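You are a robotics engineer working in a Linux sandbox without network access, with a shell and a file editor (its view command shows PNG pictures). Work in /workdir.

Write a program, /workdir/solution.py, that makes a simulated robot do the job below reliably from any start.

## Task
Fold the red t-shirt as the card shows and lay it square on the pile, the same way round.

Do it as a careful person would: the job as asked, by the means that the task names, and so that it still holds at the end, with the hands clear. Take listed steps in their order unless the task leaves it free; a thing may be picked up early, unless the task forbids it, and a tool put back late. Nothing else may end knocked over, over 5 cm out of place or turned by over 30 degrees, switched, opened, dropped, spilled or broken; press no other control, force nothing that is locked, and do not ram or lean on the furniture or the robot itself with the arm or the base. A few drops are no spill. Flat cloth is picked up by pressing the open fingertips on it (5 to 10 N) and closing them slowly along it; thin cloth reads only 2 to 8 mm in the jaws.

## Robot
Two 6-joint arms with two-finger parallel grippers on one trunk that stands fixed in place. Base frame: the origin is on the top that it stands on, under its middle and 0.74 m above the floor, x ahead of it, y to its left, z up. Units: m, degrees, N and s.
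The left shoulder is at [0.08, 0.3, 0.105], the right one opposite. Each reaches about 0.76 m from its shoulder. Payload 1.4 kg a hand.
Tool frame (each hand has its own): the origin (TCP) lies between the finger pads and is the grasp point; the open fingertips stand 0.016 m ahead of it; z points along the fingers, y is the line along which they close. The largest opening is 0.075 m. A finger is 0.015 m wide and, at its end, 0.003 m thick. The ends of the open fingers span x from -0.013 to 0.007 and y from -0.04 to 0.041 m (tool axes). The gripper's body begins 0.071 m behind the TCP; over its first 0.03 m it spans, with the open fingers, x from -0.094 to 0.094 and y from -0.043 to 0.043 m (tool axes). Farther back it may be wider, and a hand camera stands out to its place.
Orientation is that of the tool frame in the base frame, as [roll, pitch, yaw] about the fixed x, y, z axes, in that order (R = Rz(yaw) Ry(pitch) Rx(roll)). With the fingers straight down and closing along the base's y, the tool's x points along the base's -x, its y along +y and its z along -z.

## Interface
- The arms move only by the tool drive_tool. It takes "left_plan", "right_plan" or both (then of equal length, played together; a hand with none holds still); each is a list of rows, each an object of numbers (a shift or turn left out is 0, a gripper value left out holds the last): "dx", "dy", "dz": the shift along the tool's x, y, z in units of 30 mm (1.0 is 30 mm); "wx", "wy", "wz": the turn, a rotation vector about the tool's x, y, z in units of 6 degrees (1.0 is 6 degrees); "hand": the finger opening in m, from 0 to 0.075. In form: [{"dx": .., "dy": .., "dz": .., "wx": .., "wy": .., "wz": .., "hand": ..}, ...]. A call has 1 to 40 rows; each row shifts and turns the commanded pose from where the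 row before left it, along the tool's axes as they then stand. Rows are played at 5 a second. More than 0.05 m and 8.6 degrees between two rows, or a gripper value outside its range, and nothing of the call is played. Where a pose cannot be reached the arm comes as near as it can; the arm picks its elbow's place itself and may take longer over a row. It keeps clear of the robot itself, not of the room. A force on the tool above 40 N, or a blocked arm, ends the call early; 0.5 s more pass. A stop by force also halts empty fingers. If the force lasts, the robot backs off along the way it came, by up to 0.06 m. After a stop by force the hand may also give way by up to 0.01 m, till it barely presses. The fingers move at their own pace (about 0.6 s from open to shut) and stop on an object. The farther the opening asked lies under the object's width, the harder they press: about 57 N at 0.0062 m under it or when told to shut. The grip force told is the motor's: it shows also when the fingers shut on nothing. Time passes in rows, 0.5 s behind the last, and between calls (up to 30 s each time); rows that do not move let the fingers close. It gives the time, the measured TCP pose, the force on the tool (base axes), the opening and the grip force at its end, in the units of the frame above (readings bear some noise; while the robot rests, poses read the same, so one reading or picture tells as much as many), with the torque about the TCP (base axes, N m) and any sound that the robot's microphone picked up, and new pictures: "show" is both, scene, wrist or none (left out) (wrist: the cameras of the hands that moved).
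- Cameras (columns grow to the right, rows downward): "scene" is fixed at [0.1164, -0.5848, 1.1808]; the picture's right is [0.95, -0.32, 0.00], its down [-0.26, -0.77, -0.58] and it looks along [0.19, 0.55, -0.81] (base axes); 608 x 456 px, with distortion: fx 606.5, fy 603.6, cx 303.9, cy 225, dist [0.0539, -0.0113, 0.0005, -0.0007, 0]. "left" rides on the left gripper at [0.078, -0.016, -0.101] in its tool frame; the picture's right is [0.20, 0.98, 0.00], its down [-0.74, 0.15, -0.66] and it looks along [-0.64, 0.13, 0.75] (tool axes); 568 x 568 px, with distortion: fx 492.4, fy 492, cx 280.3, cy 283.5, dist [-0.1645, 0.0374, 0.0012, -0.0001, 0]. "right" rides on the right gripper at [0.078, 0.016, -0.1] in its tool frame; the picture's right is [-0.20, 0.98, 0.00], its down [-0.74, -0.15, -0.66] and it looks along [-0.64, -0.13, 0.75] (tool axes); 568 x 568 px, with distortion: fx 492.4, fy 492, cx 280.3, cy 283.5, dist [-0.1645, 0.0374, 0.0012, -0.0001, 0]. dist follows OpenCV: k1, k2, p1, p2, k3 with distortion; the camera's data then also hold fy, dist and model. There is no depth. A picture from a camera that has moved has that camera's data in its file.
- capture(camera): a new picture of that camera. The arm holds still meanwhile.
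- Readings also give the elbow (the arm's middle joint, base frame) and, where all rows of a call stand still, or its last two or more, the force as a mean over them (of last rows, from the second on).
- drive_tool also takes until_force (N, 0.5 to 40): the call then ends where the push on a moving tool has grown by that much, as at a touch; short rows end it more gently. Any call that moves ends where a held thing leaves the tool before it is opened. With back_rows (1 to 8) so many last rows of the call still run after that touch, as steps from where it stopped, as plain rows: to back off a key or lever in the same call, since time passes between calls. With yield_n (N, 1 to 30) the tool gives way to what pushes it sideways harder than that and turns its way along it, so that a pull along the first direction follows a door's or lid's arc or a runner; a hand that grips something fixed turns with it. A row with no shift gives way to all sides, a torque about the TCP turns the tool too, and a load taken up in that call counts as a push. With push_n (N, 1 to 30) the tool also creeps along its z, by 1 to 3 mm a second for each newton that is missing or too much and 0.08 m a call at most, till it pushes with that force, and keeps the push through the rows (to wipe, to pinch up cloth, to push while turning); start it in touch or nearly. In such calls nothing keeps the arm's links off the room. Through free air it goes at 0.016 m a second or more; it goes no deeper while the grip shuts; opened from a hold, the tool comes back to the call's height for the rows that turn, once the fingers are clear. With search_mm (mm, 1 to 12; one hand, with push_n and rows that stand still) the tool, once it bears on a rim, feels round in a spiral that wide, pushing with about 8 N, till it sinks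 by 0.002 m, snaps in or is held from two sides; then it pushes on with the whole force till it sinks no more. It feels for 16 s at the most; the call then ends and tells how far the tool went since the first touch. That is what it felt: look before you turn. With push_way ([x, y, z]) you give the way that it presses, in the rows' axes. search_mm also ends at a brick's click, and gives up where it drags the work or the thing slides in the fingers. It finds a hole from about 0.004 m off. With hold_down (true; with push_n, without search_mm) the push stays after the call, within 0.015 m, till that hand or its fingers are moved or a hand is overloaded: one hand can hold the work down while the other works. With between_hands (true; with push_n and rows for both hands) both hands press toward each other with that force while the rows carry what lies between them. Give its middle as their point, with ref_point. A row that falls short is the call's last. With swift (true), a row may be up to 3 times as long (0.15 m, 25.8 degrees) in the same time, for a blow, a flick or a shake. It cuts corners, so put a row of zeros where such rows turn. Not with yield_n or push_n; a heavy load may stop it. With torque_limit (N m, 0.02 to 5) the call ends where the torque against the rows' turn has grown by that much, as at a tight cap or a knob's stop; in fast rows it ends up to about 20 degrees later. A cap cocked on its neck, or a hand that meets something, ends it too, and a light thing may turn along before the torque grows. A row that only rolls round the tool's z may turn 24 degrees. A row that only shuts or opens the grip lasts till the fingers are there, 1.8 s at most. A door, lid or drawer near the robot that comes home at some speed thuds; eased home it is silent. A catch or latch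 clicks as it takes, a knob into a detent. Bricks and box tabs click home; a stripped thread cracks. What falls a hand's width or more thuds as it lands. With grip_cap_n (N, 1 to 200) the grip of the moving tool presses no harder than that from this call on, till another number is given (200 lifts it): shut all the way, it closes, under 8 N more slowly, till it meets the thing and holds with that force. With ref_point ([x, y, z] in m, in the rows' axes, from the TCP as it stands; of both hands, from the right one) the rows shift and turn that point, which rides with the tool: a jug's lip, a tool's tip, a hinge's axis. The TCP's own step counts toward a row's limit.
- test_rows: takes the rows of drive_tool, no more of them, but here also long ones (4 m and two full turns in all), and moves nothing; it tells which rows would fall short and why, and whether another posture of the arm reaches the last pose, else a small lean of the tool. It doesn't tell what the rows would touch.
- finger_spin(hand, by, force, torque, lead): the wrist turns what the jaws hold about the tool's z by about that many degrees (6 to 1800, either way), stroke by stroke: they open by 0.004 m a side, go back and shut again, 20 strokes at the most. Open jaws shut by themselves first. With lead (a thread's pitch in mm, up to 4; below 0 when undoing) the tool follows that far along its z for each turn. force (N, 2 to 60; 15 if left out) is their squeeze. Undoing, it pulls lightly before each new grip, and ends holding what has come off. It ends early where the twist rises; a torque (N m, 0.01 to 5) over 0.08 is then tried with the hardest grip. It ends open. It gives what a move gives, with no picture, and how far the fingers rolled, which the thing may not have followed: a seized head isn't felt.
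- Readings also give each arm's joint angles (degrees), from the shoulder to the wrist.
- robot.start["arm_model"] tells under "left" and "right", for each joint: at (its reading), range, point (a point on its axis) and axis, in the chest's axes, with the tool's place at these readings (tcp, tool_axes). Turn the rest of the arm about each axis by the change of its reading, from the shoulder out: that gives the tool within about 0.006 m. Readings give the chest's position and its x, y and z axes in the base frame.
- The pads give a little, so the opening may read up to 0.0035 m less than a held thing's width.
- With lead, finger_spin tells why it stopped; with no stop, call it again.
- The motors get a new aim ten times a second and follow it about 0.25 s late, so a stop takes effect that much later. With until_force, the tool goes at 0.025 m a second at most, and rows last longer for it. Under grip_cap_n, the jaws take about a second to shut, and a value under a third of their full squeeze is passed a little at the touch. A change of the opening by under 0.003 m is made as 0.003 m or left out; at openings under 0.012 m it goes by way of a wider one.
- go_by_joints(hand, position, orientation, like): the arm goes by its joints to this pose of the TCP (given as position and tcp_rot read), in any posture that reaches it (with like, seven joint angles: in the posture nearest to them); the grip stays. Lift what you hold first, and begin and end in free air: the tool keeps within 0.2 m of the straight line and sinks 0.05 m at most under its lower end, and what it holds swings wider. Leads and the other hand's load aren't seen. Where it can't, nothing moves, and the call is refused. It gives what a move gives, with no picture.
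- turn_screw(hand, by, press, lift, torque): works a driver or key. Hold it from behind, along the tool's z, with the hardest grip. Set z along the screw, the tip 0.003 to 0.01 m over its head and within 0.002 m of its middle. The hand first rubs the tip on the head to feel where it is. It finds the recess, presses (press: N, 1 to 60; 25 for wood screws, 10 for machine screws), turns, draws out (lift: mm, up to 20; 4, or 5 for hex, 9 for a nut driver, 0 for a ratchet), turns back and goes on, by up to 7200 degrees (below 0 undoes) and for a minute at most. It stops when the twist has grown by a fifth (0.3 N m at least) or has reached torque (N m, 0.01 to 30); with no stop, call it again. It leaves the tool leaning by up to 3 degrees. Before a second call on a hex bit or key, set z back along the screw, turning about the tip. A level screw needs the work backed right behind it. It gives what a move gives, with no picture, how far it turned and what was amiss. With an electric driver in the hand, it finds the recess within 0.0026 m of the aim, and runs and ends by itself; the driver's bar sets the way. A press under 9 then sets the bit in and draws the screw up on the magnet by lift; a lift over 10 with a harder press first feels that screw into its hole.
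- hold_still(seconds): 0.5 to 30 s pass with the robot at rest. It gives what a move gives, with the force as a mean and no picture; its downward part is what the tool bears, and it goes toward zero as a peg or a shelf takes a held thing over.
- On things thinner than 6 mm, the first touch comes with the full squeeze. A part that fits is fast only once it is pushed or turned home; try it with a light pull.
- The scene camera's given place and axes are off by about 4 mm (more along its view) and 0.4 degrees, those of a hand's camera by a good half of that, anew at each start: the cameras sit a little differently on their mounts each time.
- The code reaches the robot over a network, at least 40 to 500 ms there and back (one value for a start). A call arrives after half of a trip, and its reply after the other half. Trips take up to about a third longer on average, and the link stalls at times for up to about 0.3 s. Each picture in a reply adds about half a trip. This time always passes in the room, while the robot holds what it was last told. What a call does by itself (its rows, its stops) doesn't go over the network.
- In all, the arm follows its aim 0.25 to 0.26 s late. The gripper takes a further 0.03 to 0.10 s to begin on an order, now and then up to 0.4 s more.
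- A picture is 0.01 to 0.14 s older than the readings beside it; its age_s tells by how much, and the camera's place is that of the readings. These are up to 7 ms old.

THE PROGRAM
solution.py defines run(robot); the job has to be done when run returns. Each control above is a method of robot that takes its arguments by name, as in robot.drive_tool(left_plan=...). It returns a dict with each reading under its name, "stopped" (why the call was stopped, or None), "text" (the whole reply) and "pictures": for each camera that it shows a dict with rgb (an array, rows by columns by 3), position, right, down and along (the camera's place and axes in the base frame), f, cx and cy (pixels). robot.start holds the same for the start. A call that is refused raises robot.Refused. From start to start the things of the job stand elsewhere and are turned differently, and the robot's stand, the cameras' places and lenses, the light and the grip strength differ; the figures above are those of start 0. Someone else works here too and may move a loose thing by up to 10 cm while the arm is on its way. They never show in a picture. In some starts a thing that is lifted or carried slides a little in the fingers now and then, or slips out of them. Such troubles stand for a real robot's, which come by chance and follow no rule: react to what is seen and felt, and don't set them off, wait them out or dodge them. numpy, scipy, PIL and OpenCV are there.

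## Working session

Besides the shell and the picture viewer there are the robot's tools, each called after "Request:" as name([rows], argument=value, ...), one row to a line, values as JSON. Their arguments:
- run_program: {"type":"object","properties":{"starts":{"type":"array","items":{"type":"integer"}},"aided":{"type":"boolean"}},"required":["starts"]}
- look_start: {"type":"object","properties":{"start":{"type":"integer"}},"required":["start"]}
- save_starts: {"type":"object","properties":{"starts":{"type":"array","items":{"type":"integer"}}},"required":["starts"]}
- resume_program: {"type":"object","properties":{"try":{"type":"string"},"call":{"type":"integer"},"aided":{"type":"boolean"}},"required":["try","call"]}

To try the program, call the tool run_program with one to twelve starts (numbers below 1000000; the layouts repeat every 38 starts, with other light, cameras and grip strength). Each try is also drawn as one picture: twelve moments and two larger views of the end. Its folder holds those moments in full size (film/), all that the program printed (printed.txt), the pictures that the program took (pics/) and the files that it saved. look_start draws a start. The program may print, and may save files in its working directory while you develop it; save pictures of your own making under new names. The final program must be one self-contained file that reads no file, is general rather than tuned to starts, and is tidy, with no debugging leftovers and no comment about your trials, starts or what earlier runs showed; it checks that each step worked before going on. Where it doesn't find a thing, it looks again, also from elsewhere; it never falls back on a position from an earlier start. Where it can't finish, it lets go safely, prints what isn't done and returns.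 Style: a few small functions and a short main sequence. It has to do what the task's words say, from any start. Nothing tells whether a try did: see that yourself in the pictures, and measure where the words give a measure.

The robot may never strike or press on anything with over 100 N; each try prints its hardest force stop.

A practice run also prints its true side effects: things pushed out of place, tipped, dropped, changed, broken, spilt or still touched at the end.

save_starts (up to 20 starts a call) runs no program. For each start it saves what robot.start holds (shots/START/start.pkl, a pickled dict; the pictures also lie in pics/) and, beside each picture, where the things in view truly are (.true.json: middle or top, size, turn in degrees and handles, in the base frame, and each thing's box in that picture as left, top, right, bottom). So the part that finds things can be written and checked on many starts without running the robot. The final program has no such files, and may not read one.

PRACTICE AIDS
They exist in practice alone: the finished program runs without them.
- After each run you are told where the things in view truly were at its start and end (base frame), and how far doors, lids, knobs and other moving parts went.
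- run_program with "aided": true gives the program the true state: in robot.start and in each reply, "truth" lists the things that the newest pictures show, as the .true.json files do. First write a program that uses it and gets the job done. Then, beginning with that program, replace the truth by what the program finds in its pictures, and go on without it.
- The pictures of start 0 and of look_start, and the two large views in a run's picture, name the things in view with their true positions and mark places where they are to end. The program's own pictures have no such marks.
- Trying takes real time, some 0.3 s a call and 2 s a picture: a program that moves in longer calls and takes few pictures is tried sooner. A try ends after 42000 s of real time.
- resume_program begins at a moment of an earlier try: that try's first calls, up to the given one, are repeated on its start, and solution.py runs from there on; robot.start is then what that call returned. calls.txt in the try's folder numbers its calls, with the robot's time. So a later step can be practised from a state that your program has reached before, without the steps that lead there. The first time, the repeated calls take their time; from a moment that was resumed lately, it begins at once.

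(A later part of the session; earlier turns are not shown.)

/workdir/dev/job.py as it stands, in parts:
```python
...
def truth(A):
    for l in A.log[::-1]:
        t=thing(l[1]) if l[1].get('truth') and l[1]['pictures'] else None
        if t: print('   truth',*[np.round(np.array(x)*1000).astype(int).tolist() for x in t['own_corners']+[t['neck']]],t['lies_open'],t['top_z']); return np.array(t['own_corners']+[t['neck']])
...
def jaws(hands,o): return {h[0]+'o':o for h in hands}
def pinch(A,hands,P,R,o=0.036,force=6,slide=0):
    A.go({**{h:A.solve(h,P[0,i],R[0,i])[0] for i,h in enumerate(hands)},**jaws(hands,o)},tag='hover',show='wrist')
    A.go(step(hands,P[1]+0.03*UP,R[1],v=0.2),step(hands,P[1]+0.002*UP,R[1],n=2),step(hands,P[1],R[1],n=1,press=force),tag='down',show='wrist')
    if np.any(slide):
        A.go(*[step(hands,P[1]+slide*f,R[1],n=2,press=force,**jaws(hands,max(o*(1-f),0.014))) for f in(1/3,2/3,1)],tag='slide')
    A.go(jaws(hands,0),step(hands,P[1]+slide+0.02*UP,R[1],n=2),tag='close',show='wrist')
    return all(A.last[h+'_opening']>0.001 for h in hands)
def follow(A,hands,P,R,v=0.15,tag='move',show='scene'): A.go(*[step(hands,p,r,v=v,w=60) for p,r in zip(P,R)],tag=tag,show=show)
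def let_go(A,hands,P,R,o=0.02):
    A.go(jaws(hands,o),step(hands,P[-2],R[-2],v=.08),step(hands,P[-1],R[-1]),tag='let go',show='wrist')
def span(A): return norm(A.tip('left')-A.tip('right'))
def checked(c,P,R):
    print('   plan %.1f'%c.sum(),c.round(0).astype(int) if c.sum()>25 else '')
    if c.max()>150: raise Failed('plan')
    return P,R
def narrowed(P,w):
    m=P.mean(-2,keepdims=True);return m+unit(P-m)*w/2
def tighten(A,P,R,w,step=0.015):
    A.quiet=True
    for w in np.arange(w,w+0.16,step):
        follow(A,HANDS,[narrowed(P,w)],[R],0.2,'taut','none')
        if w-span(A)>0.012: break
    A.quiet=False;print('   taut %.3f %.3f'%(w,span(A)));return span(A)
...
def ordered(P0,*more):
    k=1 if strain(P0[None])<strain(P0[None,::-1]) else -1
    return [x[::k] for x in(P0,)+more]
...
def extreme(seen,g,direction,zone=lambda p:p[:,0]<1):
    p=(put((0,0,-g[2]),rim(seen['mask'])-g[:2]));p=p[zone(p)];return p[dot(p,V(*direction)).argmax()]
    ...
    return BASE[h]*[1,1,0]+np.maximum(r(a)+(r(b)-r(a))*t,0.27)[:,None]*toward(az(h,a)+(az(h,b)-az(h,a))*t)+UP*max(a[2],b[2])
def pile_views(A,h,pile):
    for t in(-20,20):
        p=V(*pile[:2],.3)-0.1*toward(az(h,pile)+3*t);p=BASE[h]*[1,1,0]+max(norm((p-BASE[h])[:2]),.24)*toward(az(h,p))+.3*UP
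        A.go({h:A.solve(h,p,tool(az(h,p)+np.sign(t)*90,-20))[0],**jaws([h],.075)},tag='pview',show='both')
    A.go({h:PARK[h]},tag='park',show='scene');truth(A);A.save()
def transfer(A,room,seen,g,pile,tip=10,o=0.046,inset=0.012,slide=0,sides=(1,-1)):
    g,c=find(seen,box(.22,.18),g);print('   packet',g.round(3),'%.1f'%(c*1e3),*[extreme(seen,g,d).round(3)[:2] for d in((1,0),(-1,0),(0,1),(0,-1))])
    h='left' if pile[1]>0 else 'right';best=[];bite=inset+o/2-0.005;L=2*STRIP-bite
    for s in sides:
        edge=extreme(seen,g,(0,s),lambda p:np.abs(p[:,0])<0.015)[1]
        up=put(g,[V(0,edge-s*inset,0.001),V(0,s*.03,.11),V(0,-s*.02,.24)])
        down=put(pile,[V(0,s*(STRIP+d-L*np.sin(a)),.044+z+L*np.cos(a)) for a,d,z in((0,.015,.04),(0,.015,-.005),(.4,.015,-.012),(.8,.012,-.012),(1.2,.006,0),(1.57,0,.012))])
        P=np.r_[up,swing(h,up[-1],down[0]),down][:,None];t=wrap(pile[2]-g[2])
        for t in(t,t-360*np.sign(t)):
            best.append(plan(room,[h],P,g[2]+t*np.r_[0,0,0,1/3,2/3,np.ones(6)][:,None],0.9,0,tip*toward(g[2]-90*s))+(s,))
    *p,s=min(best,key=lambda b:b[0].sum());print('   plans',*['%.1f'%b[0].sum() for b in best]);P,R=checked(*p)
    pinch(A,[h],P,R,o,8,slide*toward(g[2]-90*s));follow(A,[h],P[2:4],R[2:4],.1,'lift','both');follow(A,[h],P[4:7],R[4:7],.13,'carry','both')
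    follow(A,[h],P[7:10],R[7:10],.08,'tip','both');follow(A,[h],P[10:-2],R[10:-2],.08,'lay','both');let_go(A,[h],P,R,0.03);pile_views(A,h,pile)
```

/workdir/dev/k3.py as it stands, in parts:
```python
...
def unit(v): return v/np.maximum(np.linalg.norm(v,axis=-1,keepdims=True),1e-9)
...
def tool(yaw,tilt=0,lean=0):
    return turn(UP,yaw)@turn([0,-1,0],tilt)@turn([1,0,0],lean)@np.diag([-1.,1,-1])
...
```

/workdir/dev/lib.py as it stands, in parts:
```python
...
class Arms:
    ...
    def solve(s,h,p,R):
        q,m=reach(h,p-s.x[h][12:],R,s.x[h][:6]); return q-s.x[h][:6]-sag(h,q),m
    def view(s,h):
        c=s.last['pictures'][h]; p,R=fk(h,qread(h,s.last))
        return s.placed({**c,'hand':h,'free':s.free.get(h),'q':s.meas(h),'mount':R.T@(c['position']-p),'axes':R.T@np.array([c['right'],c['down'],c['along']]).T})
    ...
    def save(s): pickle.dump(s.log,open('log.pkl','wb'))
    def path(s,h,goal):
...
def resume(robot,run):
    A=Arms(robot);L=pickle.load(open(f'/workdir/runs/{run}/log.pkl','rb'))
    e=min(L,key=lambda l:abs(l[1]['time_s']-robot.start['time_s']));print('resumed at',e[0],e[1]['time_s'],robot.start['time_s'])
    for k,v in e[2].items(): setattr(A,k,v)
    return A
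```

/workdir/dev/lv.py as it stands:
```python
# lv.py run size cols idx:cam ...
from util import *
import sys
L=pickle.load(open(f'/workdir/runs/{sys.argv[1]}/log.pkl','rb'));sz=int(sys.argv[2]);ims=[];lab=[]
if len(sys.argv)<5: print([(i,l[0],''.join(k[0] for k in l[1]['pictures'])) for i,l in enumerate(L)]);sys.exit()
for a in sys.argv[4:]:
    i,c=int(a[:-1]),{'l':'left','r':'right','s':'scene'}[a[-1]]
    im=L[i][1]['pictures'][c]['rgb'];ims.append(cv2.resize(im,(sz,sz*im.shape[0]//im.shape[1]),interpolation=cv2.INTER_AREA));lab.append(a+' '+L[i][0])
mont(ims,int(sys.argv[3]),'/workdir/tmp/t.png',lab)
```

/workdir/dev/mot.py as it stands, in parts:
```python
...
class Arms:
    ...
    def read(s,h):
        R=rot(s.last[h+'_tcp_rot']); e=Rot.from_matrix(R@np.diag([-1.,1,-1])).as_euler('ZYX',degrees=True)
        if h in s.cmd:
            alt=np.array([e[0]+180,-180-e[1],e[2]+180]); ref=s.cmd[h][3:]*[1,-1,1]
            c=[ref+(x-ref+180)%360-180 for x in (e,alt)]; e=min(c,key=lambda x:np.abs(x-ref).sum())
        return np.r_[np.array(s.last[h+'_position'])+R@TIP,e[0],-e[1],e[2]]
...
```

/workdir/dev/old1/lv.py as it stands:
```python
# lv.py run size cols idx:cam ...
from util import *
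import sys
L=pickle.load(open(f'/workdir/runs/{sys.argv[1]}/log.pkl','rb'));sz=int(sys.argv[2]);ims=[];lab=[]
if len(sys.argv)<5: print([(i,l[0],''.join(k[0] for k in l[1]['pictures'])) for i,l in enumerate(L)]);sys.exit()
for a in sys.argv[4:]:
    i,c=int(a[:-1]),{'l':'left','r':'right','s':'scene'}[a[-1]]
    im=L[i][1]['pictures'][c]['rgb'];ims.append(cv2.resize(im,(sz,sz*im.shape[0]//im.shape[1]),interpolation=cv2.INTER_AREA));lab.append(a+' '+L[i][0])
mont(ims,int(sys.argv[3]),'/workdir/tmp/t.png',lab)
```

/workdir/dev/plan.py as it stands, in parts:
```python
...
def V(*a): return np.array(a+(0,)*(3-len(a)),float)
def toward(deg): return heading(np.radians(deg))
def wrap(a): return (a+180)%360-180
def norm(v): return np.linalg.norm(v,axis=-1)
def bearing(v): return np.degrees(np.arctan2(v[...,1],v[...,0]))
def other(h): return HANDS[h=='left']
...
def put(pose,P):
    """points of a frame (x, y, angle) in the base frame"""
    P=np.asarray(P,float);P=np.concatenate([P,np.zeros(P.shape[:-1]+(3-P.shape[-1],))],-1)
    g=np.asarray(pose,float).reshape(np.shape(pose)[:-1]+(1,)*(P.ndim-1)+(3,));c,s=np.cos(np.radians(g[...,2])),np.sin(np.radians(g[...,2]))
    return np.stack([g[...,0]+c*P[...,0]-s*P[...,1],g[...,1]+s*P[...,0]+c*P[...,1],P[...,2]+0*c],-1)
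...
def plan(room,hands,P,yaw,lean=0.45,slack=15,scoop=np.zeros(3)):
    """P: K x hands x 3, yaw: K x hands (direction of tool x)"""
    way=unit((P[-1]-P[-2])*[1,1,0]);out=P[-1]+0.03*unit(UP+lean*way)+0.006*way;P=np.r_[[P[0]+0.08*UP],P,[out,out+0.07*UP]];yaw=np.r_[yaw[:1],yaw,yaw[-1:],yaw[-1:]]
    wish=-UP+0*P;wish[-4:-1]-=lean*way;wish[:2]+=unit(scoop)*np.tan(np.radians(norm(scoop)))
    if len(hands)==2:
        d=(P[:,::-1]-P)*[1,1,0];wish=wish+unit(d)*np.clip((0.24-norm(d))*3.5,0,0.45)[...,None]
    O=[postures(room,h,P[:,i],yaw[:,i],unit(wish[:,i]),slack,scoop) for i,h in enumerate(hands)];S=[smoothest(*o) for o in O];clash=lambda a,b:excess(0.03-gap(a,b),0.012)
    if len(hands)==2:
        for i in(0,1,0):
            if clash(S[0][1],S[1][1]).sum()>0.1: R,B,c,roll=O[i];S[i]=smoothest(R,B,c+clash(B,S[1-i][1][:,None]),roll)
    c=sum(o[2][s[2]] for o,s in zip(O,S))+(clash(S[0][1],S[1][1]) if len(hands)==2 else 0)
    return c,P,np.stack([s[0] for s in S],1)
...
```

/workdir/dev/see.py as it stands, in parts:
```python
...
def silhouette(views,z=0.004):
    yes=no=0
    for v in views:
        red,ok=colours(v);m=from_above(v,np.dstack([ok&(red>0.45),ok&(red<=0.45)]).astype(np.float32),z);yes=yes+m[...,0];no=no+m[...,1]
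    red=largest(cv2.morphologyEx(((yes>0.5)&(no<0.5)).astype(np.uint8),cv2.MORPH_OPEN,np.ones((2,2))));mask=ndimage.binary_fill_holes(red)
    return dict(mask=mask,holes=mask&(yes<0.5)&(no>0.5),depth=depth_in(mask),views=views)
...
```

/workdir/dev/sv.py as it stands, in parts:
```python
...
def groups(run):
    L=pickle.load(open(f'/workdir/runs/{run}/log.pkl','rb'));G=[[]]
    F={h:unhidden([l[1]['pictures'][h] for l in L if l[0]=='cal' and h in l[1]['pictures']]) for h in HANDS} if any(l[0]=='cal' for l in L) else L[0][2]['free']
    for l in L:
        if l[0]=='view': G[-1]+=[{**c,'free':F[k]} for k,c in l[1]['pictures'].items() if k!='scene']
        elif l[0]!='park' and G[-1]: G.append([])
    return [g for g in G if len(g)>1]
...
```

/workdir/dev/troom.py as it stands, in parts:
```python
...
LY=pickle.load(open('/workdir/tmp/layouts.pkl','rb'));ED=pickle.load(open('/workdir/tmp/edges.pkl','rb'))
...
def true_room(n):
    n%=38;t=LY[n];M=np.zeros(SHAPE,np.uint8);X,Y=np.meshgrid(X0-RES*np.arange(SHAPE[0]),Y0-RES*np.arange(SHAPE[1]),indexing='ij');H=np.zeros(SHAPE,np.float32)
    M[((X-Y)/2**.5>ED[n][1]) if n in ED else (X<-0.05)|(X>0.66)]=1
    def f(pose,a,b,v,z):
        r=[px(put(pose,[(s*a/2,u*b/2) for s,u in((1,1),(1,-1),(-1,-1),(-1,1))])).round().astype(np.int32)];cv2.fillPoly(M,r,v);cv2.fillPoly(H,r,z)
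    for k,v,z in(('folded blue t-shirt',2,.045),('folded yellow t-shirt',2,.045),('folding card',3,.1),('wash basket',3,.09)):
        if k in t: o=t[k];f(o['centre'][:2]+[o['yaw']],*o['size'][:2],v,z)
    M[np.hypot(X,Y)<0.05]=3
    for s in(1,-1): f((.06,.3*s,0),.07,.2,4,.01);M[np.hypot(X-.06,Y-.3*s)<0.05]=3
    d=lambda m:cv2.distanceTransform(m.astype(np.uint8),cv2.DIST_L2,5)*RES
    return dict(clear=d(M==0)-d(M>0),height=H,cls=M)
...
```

View /workdir/tmp/t.png

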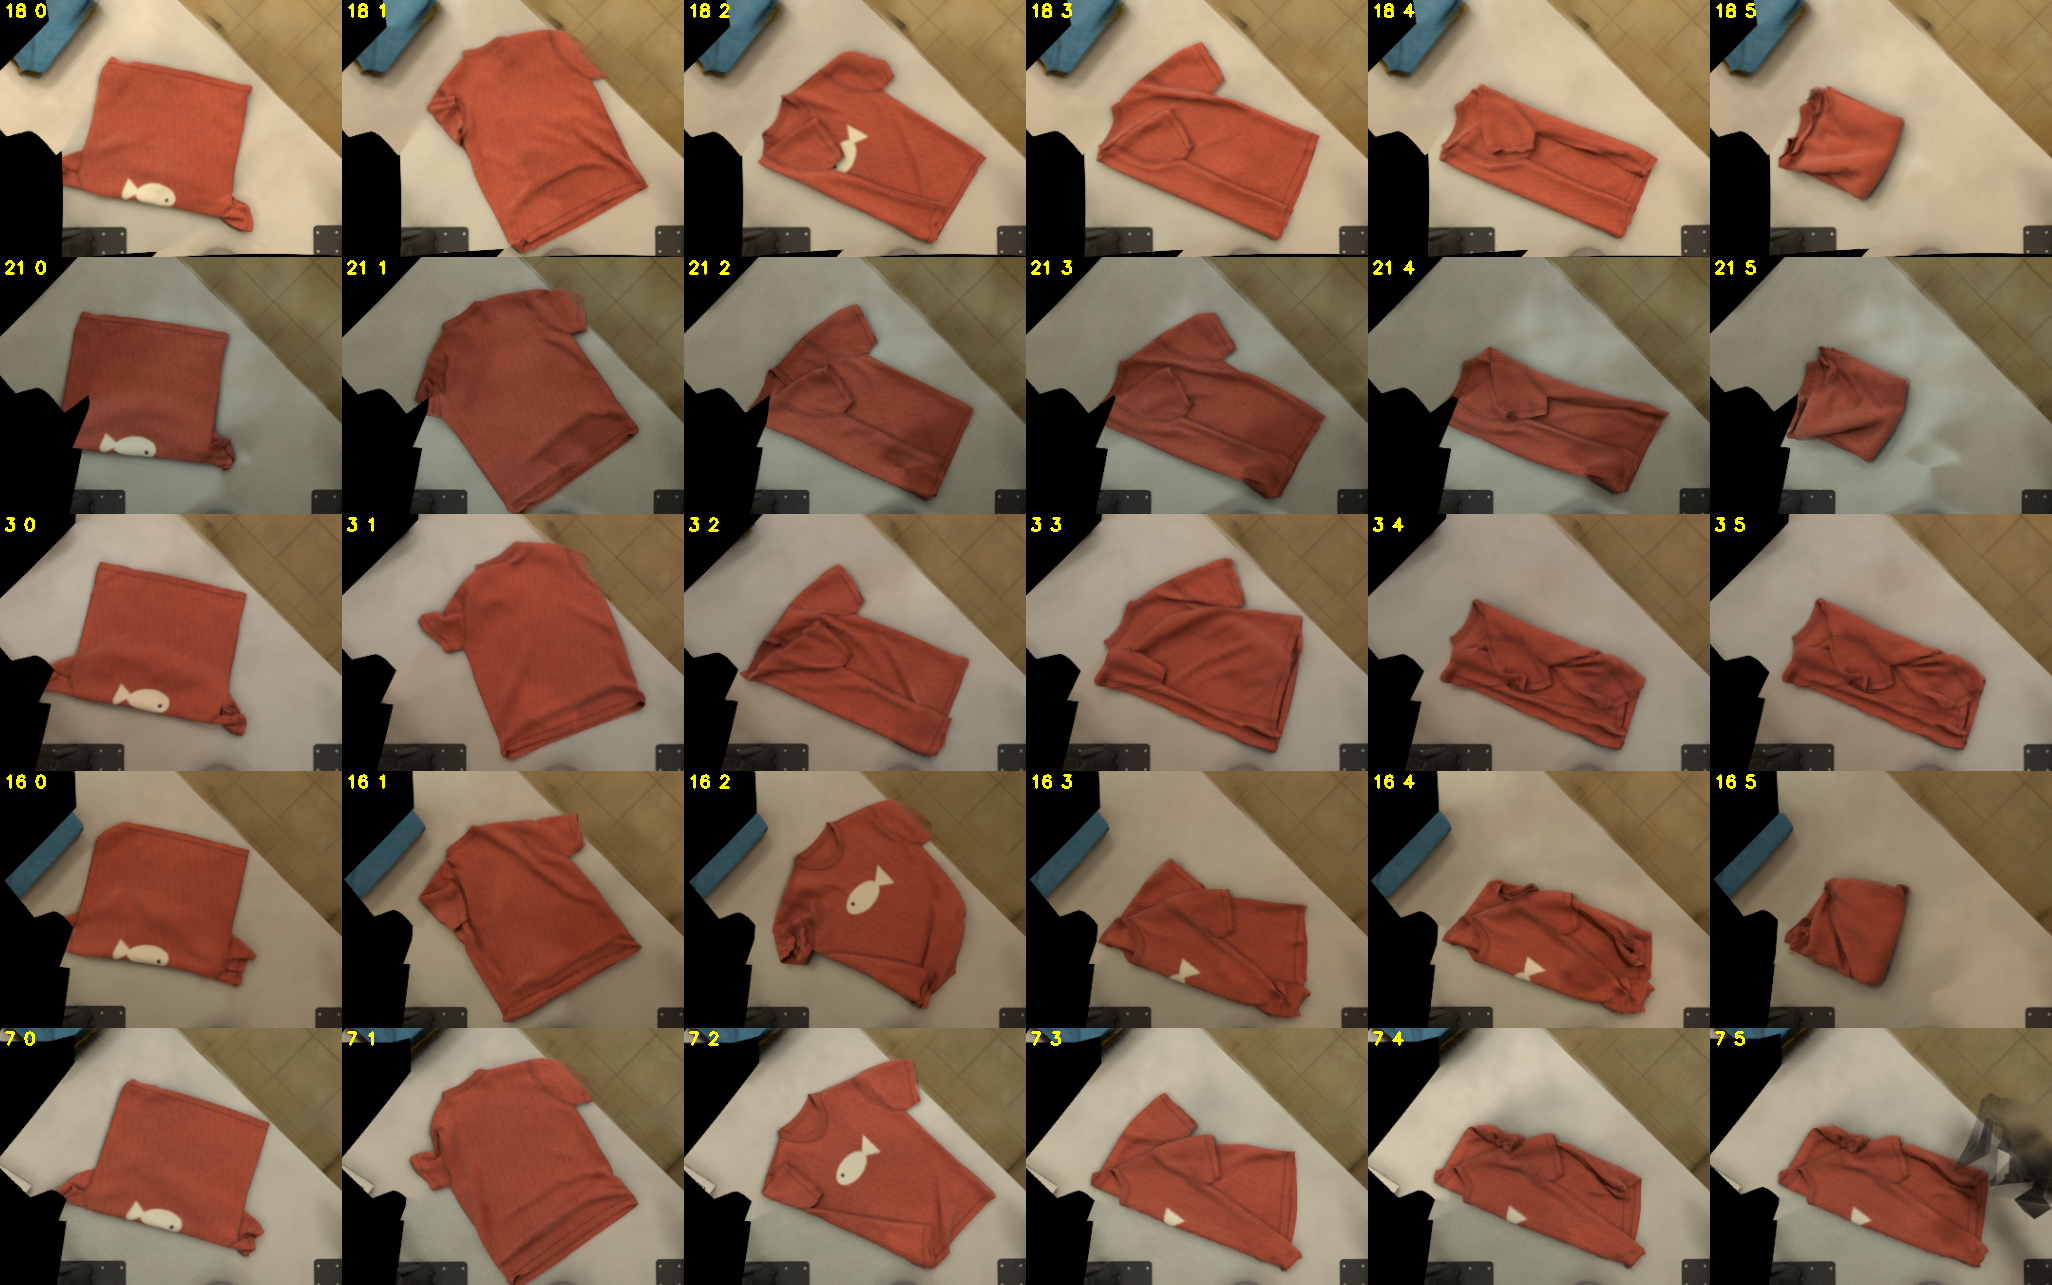

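```bash
cd /workdir/dev; python3 lv.py 014_start18 400 5 | tr -d "' " | tail -c 900; tail -22 ../runs/014_start18/moves.txt | cut -c1-130
```

```text
s),(82,view,l),(83,view,l),(84,view,l),(85,park,),(86,view,r),(87,view,r),(88,view,r),(89,park,),(90,hover,rl),(91,down,rl),(92,close,rl),(93,lift,),(94,taut,),(95,taut,),(96,hang,s),(97,touch,s),(98,lay,s),(99,letgo,rl),(100,park,s),(101,view,l),(102,view,l),(103,view,l),(104,park,),(105,view,r),(106,view,r),(107,view,r),(108,park,),(109,hover,rl),(110,down,rl),(111,close,rl),(112,raise,srl),(113,fold,srl),(114,letgo,rl),(115,park,s),(116,view,l),(117,view,l),(118,view,l),(119,park,),(120,view,r),(121,view,r),(122,view,r),(123,park,),(124,hover,rl),(125,down,rl),(126,close,rl),(127,raise,srl),(128,fold,srl),(129,letgo,rl),(130,park,s),(131,view,l),(132,view,l),(133,view,l),(134,park,),(135,view,r),(136,view,r),(137,view,r),(138,park,),(139,hover,l),(140,down,l),(141,close,l),(142,lift,sl),(143,carry,sl),(144,tip,sl),(145,lay,sl),(146,letgo,l),(147,pview,sl),(148,pview,sl),(149,park,s)]
129 fold    t=287.3 real=53 rows=11 l[247, 266, 20] e[-1, 0, 1] F[0, -2, 1] o0.0033 r[369, 215, 20] e[-1, -1, 3] F[2, 2, 1] o0.002
130 let go  t=294.1 real=112 rows=6 l[255, 283, 117] e[1, 2, 1] F[0, -2, -2] o0.0203 r[376, 232, 117] e[1, -1, -2] F[0, 0, -1] o0.
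131 park    t=297.7 real=3 rows=14S l[247, 302, 201] e[-2, 0, 2] F[1, 1, 0] o0.0749 r[252, -296, 206] e[2, 1, 1] F[1, -1, 0] o0.07
132 view    t=300.2 real=2 rows=9S l[373, 259, 344] e[3, 3, -4] F[0, 0, -1] o0.0749
133 view    t=301.7 real=2 rows=4 l[373, 118, 320] e[0, -1, -2] F[-4, 0, -2] o0.0749
134 view    t=303.0 real=1 rows=3S l[251, 102, 342] e[-1, 3, 1] F[2, 1, 2] o0.0749
135 park    t=305.3 real=1 rows=8S l[247, 302, 201] e[-2, 1, 2] F[2, -1, 3] o0.0749
136 view    t=307.8 real=2 rows=9S r[371, -257, 353] e[2, -3, -2] F[1, 0, 0] o0.075
137 view    t=309.3 real=2 rows=4 r[370, -114, 329] e[1, -3, 0] F[0, 0, 0] o0.075
138 view    t=310.6 real=1 rows=3S r[247, -98, 351] e[-4, -2, 5] F[2, -2, 2] o0.075
139 park    t=312.9 real=2 rows=8S r[252, -296, 206] e[-1, -1, 3] F[2, 1, 4] o0.075
140 hover   t=315.4 real=2 rows=8S l[355, 151, 81] e[3, 3, 1] F[0, -1, 0] o0.0459
141 down    t=317.1 real=18 rows=5 l[355, 151, 1] e[-1, 0, 3] F[0, -2, 12] o0.0459
142 close   t=318.8 real=61 rows=3 l[355, 151, 21] e[-4, 3, -2] F[-1, 0, -2] o0.0065
143 lift    t=322.0 real=79 rows=12 l[263, 189, 240] e[-3, 2, -3] F[0, 0, -2] o0.0064
144 carry   t=326.6 real=115 rows=19 l[609, 454, 234] e[-1, -2, -6] F[-5, -1, -4] o0.0063
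145 tip     t=329.6 real=73 rows=11 l[536, 371, 137] e[0, 2, 1] F[1, 0, 0] o0.0063
146 lay     t=331.7 real=64 rows=7 l[501, 330, 56] e[2, 2, 4] F[2, 0, 2] o0.0064
147 let go  t=338.5 real=151 rows=6 l[484, 310, 148] e[1, -1, -1] F[-7, 2, -3] o0.0304
148 pview   t=340.2 real=2 rows=5S l[477, 453, 300] e[-1, 0, 0] F[-3, 0, -4] o0.075
149 pview   t=343.2 real=3 rows=11S l[504, 282, 300] e[-2, 2, 5] F[3, 0, 3] o0.075
150 park    t=345.3 real=2 rows=6S l[247, 302, 201] e[-1, 1, 4] F[2, -1, 3] o0.075
```

```bash
cd /workdir/dev; python3 lv.py 014_start18 380 5 126l 127s 128l 129l 139l 140l 141l 142l 142s 143s 143l 144l 145l 145s 146l 147l 148l 149s
```

```text
(no output)
```

View /workdir/tmp/t.png

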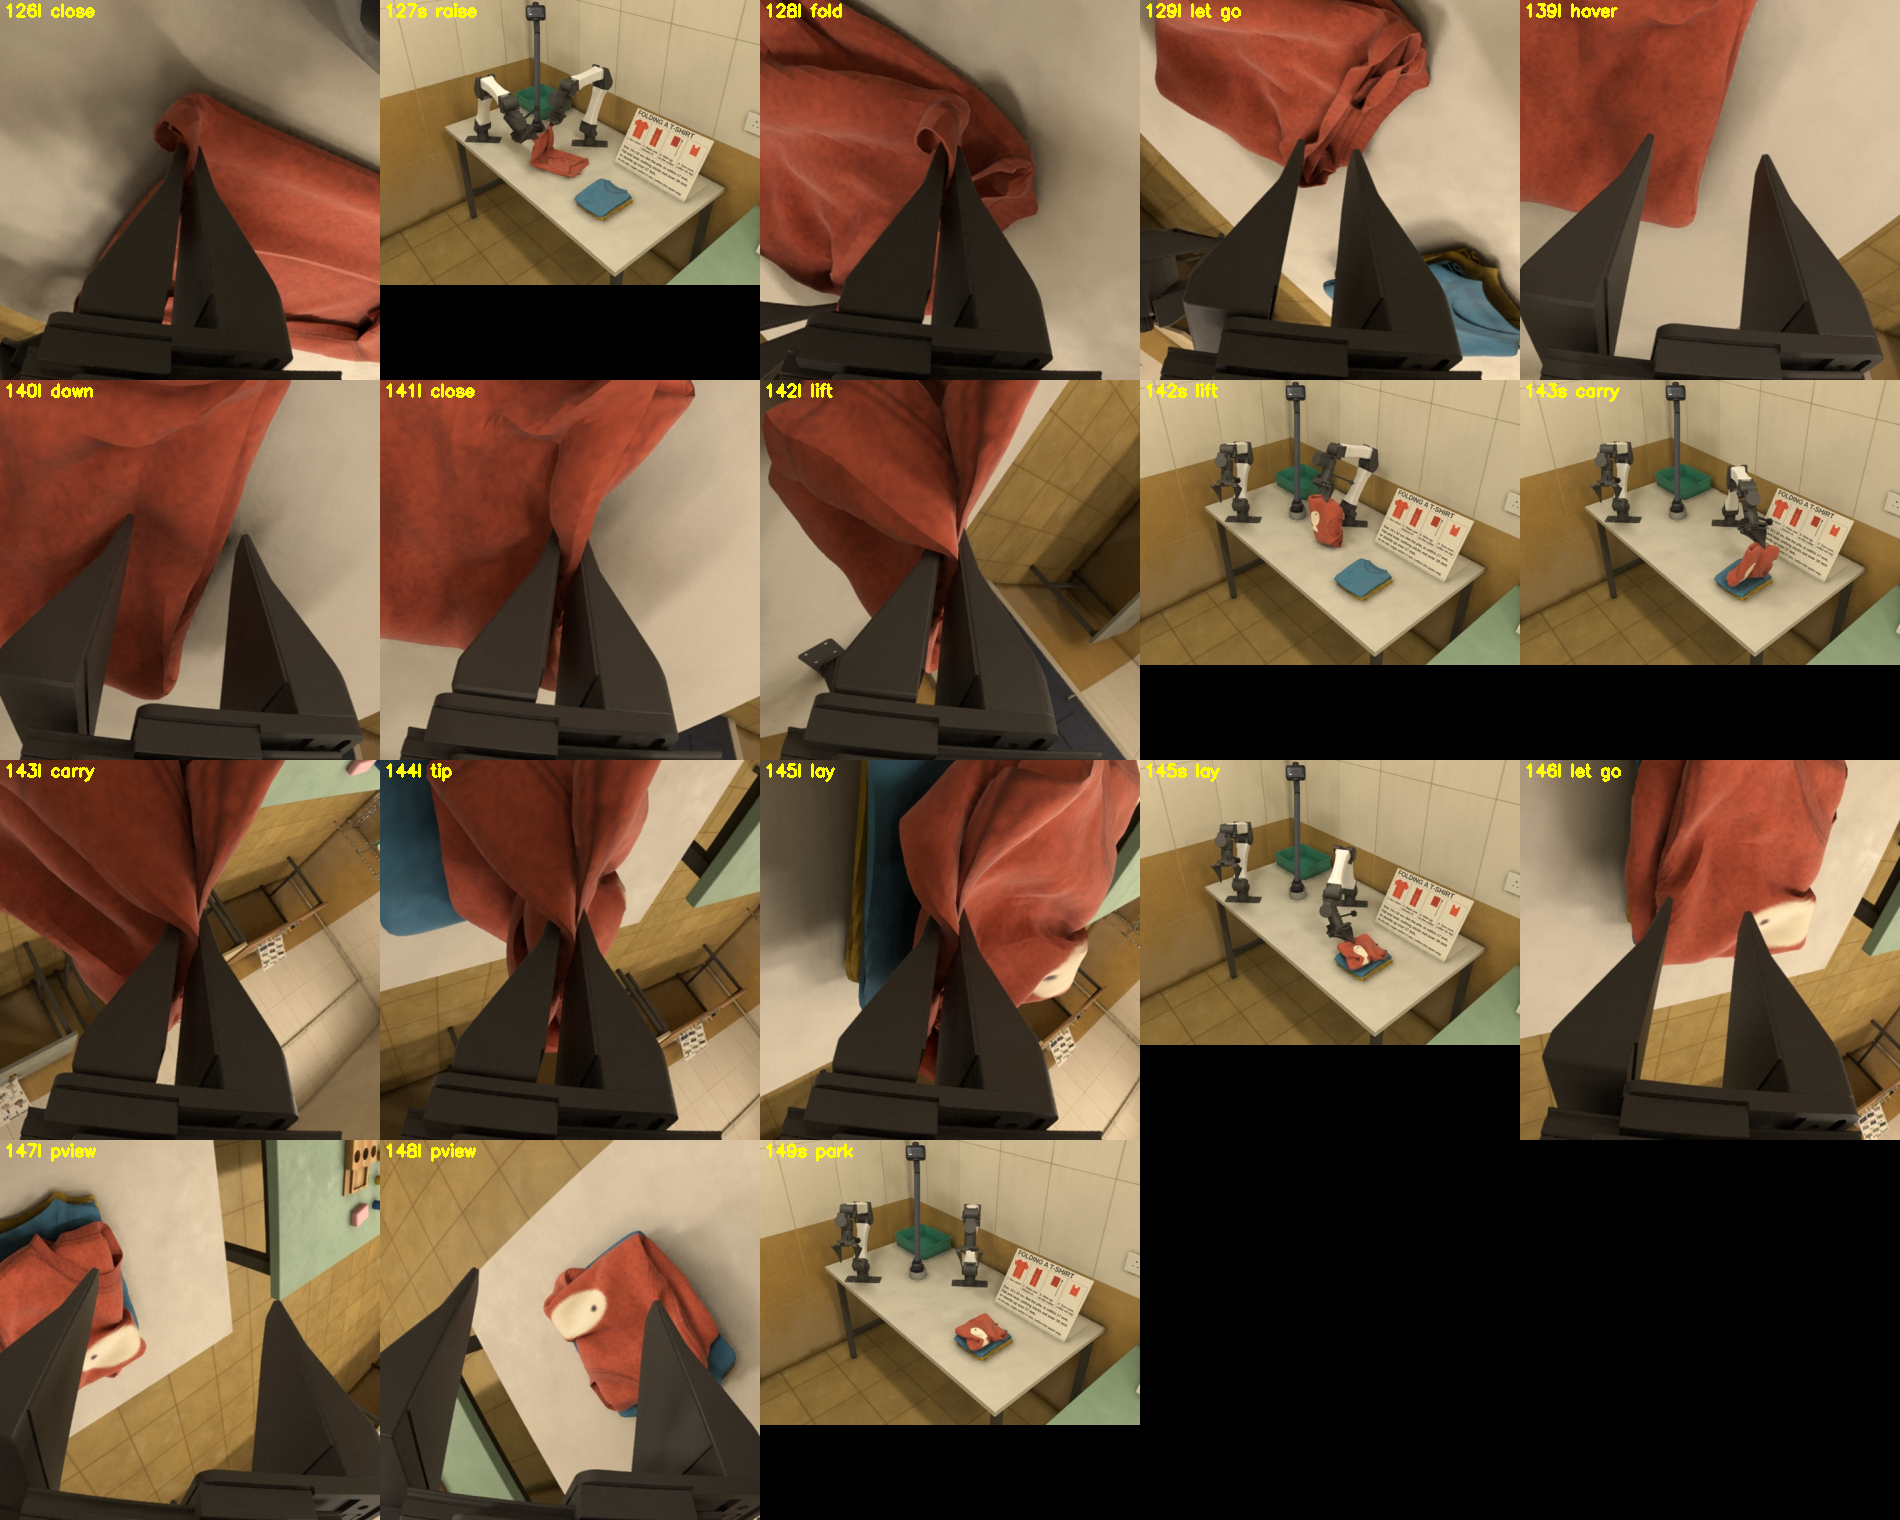

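```bash
cd /workdir/dev; python3 - <<'E'
s=open('plan.py').read()
a=s.index("    way=unit((P[-1]-P[-2])");b=s.index("    if len(hands)==2:\n        d=")
s=s[:a]+"""    lean=lean*unit((P[-1]-P[-2])*[1,1,0]) if np.isscalar(lean) else lean
    out=P[-1]+0.03*unit(UP+lean)+0.006*unit(lean);P=np.r_[[P[0]+0.08*UP],P,[out,out+0.07*UP]];yaw=np.r_[yaw[:1],yaw,yaw[-1:],yaw[-1:]]
    wish=-UP+0*P;wish[-4:-1]-=lean;wish[:2]+=unit(scoop)*np.tan(np.radians(norm(scoop)))[...,None]
"""+s[b:]
s=s.replace("unit(wish[:,i]),slack,scoop)","unit(wish[:,i]),slack,(scoop+0*P[0])[i])")
s+='''
def glide(a,b,n):
    """n steps between two pairs of points that turn as a rigid pair; the pair keeps its left hand on the left"""
    t=np.linspace(0,1,n+2)[1:-1,None];u,v=a[0]-a[1],b[0]-b[1];f,g=wrap(bearing(u)-90)+90,wrap(bearing(v)-90)+90
    m=a.mean(0)+(b-a).mean(0)*t;d=toward(f+(g-f)*t[:,0])*(norm(u)+(norm(v)-norm(u))*t)/2
    return np.stack([m+d,m-d],1)
def carry_plan(room,g,P0,target,z,flip=True,x=0.06,tip=8):
    """P0: side pinches (left, right); the packet ends at target with its underside at z"""
    L=x+0.11;s=np.sign(dot(P0[0]-P0[1],toward(g[2]+90)))*(-1 if flip else 1);w=norm(P0[0]-P0[1])-0.022
    down=put(target,[[V(x-d*L,k*s*w/2,z+h*L+e) for k in(1,-1)] for d,h,e in((1.1,1,.04),(1.1,1,-.01),(.7,.76,0),(.35,.46,0),(.1,.15,.008),(0,0,.012))])
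    up=P0.mean(0)*[1,1,0]+unit(P0-P0.mean(0))*w/2;up=[up-toward(g[2])*d*L+UP*h for d,h in((.15,.085),(.6,L+.04))]
    P=np.r_[[P0],up,glide(up[-1],down[0],2),down];a=np.unwrap(bearing(P[:,0]-P[:,1]),period=360)
    return plan(room,HANDS,P,(a-90)[:,None]+np.zeros(2),0.8*unit(P[-1]-P[-1,::-1]),0,tip*unit(P0[::-1]-P0))
'''
open('plan.py','w').write(s)
E
cat > d1.py <<'E'
from troom import *
g=np.array([0.29,0.18,67.5])
for n in range(38):
    if n in (11,26,34): continue
    room=true_room(n);b=LY[n]['folded blue t-shirt'];pile=np.r_[b['centre'][:2],b['yaw']+90];out=[]
    P0=put(g,[(.06,.08,.001),(.06,-.08,.001)])
    for off in np.arange(0,.15,.02):
        t=np.r_[put(pile,V(0,off))[:2],pile[2]];c,P,R=carry_plan(room,g,P0,t,0.042);out.append(c.sum())
    print(n,pile.round(2),'r %.2f'%norm(put(pile,V(.06,.07))-BASE['right']*[1,1,0]),np.round(out).astype(int),c.round().astype(int) if min(out)>20 else '')
E
python3 d1.py
```

```text
0 [  0.48   0.32 142.  ] r 0.69 [12 12 11 11 10 10  9  9] 
1 [  0.56   0.3  116.  ] r 0.75 [18 17 16 15 14 14 14 14] 
2 [  0.6   0.4 105. ] r 0.87 [3060 1779  947  448  182   65   28   22] [1 3 1 1 0 0 0 0 0 0 4 4 4 1]
3 [  0.57   0.44 119.  ] r 0.86 [2507 1217  504  165   46   20   17   16] 
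4 [  0.55   0.38 169.  ] r 0.74 [977 487 210  72  21  12  11  10] 
5 [  0.46   0.38 126.  ] r 0.76 [16 15 14 14 17 19 17 24] 
6 [  0.47   0.22 116.  ] r 0.63 [13 13 13 13 13 12 12 12] 
7 [  0.62   0.33 131.  ] r 0.79 [30 19 18 17 15 14 13 13] 
8 [  0.56   0.28 133.  ] r 0.71 [15 14 13 12 12 11 11 10] 
9 [  0.63   0.43 128.  ] r 0.88 [5231 2544 1016  304   70   22   17   15] 
10 [  0.47   0.25 141.  ] r 0.62 [11 10 10 10  9  9  9  9] 
12 [  0.5    0.26 157.  ] r 0.63 [10 10  9  9  9  9  8  8] 
13 [  0.58   0.4  119.  ] r 0.84 [784 275  76  25  19  17  16  15] 
14 [  0.5   0.3 143. ] r 0.68 [12 11 11 11 10 10  9  9] 
15 [  0.57   0.29 141.  ] r 0.71 [15 14 13 12 12 11 11 10] 
16 [  0.45   0.42 135.  ] r 0.77 [15 14 14 14 16 17 20 18] 
17 [  0.62   0.39 111.  ] r 0.87 [2684 1387  627  234   72   27   21   19] 
18 [  0.54   0.38 139.  ] r 0.77 [18 15 14 13 12 12 11 11] 
19 [  0.5    0.33 158.  ] r 0.69 [12 11 10 10 10 10  9  9] 
20 [  0.56   0.54 162.  ] r 0.90 [25736 17403 11231  6860  3935  2102  1027   446] [  1   3   1   1   0   0 259 158  15   1   2   2   2   0]
21 [  0.62   0.43 138.  ] r 0.86 [3846 1655  532  106   22   17   15   14] 
22 [  0.6    0.35 136.  ] r 0.79 [50 19 17 16 15 13 13 12] 
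23 [  0.56   0.32 135.  ] r 0.74 [16 15 13 13 12 11 11 11] 
24 [  0.56   0.37 158.  ] r 0.75 [305  99  25  13  12  11  11  10] 
25 [  0.48   0.26 125.  ] r 0.66 [13 12 12 12 11 11 11 10] 
27 [  0.56   0.38 155.  ] r 0.77 [395 130  32  14  12  12  11  11] 
28 [  0.39   0.28 158.  ] r 0.59 [9 9 9 8 8 8 8 8] 
29 [  0.45   0.42 115.  ] r 0.80 [80 29 19 19 21 24 26 34] 
30 [  0.51   0.31 134.  ] r 0.70 [13 13 12 11 11 11 10 10] 
31 [  0.48   0.24 122.  ] r 0.64 [13 12 12 12 12 11 11 11] 
32 [  0.59   0.36 129.  ] r 0.79 [39 20 17 16 15 13 13 12] 
33 [  0.56   0.37 134.  ] r 0.78 [21 17 15 14 13 13 12 11] 
35 [  0.61   0.39 143.  ] r 0.82 [1161  368   84   22   16   15   13   13] 
36 [  0.51   0.35 144.  ] r 0.72 [14 13 12 11 11 11 10 10] 
37 [  0.59   0.33 153.  ] r 0.74 [108  28  14  13  12  12  11  10] 
```

```bash
cd /workdir/dev; sed -n '137,141p' ../runs/014_start18/calls.txt | cut -c1-150; cat >> job.py <<'E'
def carry(A,room,seen,g,target,z,x=0.06,o=0.046,inset=0.01,tip=8):
    edge=[extreme(seen,g,(0,s),lambda p:np.abs(p[:,0]-x)<0.012)[1]-s*inset for s in(1,-1)]
    P0,=ordered(put(g,[(x,e,0.001) for e in edge]));P,R=checked(*carry_plan(room,g,P0,target,z,True,x,tip))
    pinch(A,HANDS,P,R,o,8);follow(A,HANDS,P[2:4],R[2:4],.1,'lift','both');w=tighten(A,P[3],R[3],norm(P[3,0]-P[3,1]),0.006,0.004);P[2:-2]=narrowed(P[2:-2],min(w,0.15))
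    follow(A,HANDS,P[4:7],R[4:7],.13,'carry','both');follow(A,HANDS,P[7:9],R[7:9],.08,'tip','both');follow(A,HANDS,P[9:-2],R[9:-2],.08,'lay','both');let_go(A,HANDS,P,R,0.025)
def pile_views(A,h,pile):
    V=[];A.go({other(h):PARK[other(h)]},tag='park')
    for da,back,tilt in((0,0.0,-25),(-14,0.08,-12),(14,0.08,-12),(0,0.16,0)):
        a=az(h,pile)+da;p=BASE[h]*[1,1,0]+np.clip(norm((pile-BASE[h])[:2])-back-0.06,0.24,0.44)*toward(a)+0.26*UP
        A.go({h:A.solve(h,p,tool(a-2*da,tilt))[0],**jaws([h],.075)},tag='pview',show='wrist');V.append(A.view(h))
    A.go({h:PARK[h]},tag='park',show='scene');truth(A);A.save();return V
E
python3 - <<'E'
s=open('/workdir/dev/job.py').read()
a=s.index("def pile_views");b=s.index("def transfer")
s=s[:a]+s[b:]
s=s.replace("def tighten(A,P,R,w,step=0.015):","def tighten(A,P,R,w,step=0.015,lag=0.012):").replace("if w-span(A)>0.012","if w-span(A)>lag")
open('/workdir/dev/job.py','w').write(s)
E
cat > ../solution.py <<'E'
import sys; sys.path.insert(0,'/workdir/dev')
from job import *
import sv
def run(robot):
    A=resume(robot,'014_start18');n=18;room=troom.true_room(n);b=troom.LY[n]['folded blue t-shirt'];pile=np.r_[b['centre'][:2],b['yaw']+90]
    seen=silhouette(sv.groups('014_start18')[-1],0.01);g=np.array([0.282,0.181,67.8])
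    carry(A,room,seen,g,pile,0.042);pile_views(A,'left',pile)
E
```

```text
137 309.3 s drive_tool
138 310.6 s drive_tool
139 312.9 s drive_tool
140 315.4 s drive_tool
141 317.1 s drive_tool
```

Request:
resume_program(try="014_start18", call=139, aided=true)

```text
start 18: the program ran to its end; ended at 350 s after 15 calls; force stops 0; side effects: none; picture: runs/015_start18/film.png
truly, at the start (base frame, m): red t-shirt middle [0.259, 0.064, 0.028], its own corners (two of the hem, then the upper outer ends) [[0.298, 0.012, 0.002], [0.328, 0.099, 0.002], [0.319, 0.139, 0.001], [0.245, -0.028, 0.001]], the middle of its top edge [0.191, 0.141, 0.002], 20% lying open; folded blue t-shirt middle [0.54, 0.375, 0.031], turned 49.0 degrees; folded yellow t-shirt middle [0.534, 0.389, 0.01], turned 46.0 degrees; folding card middle [0.31, 0.651, 0.133], turned 46.0 degrees
truly, at the end (base frame, m): red t-shirt middle [0.505, 0.383, 0.06], its own corners (two of the hem, then the upper outer ends) [[0.492, 0.363, 0.089], [0.548, 0.415, 0.104], [0.449, 0.365, 0.053], [0.501, 0.406, 0.046]], the middle of its top edge [0.55, 0.384, 0.082], 19% lying open; folded blue t-shirt middle [0.54, 0.375, 0.031], turned 49.0 degrees; folding card middle [0.31, 0.651, 0.133], turned 46.0 degrees; folded yellow t-shirt middle [0.534, 0.389, 0.01], turned 46.0 degrees
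resumed at park 312.9 312.9
   plan 18.1 
   taut 0.145 0.138
   truth [492, 363, 89] [548, 415, 104] [449, 365, 53] [501, 406, 46] [550, 384, 82] 0.19 0.109
```

```bash
cd /workdir/dev; cut -c1-130 ../runs/015_start18/moves.txt; python3 lv.py 015_start18 380 5 1l 2l 2r 3l 3r 3s 5s 5r 6s 6l 7l 7r 7s 8l 10l 11l 12l 13l 14s
```

```text
1 hover   t=317.4 real=3 rows=15 l[227, 268, 81] e[0, 1, -1] F[1, 0, 2] o0.0459 r[382, 205, 81] e[-1, -2, 1] F[-6, -7, -2] o0.046
2 down    t=319.4 real=12 rows=5S l[227, 268, 1] e[-1, 1, 2] F[-2, 5, 17] o0.0459 r[382, 205, 1] e[1, -1, 0] F[-4, -6, 8] o0.0461
3 close   t=321.4 real=27 rows=3 l[227, 268, 21] e[11, -5, 5] F[1, 1, -2] o0.0049 r[382, 205, 21] e[-9, 4, -1] F[-7, -7, -2] o0.00
4 lift    t=324.6 real=37 rows=12 l[199, 170, 210] e[3, 1, 1] F[1, 2, -4] o0.0048 r[333, 115, 210] e[-4, 2, -1] F[1, 4, 1] o0.0072
5 taut    t=325.7 real=12 rows=1 l[199, 170, 210] e[3, 1, 1] F[0, 1, -2] o0.0048 r[333, 115, 210] e[-4, 2, -1] F[1, 3, 2] o0.0072
6 carry   t=330.7 real=61 rows=21 l[681, 344, 252] e[-3, -3, -6] F[1, 0, 2] o0.0047 r[590, 239, 252] e[7, -4, -10] F[-4, -4, 0] o0
7 tip     t=333.4 real=34 rows=9 l[630, 389, 171] e[-6, -3, -7] F[4, -1, 2] o0.0047 r[539, 284, 171] e[5, -4, -13] F[0, -1, 0] o0.
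8 lay     t=336.4 real=52 rows=11 l[540, 467, 54] e[1, -5, 8] F[0, -2, 2] o0.0046 r[449, 362, 54] e[12, -5, 12] F[0, -2, 0] o0.006
9 let go  t=338.8 real=32 rows=6 l[558, 488, 147] e[-1, 2, -4] F[5, 2, 1] o0.0246 r[431, 341, 147] e[4, -2, -4] F[3, 5, 1] o0.0248
10 park    t=343.0 real=9 rows=17S r[252, -296, 206] e[1, -1, 1] F[1, 1, 2] o0.0248
11 pview   t=344.4 real=1 rows=4S l[481, 366, 260] e[2, -1, 2] F[1, 0, -2] o0.075
12 pview   t=345.7 real=1 rows=3 l[404, 269, 260] e[0, 0, 3] F[2, 1, 4] o0.075
13 pview   t=347.3 real=1 rows=4S l[379, 434, 260] e[-1, 0, 3] F[2, 0, 3] o0.075
14 pview   t=348.6 real=1 rows=3 l[323, 341, 260] e[0, 0, 2] F[0, 1, 0] o0.075
15 park    t=349.9 real=1 rows=3 l[247, 302, 201] e[-1, 1, 4] F[2, 2, 3] o0.075
```

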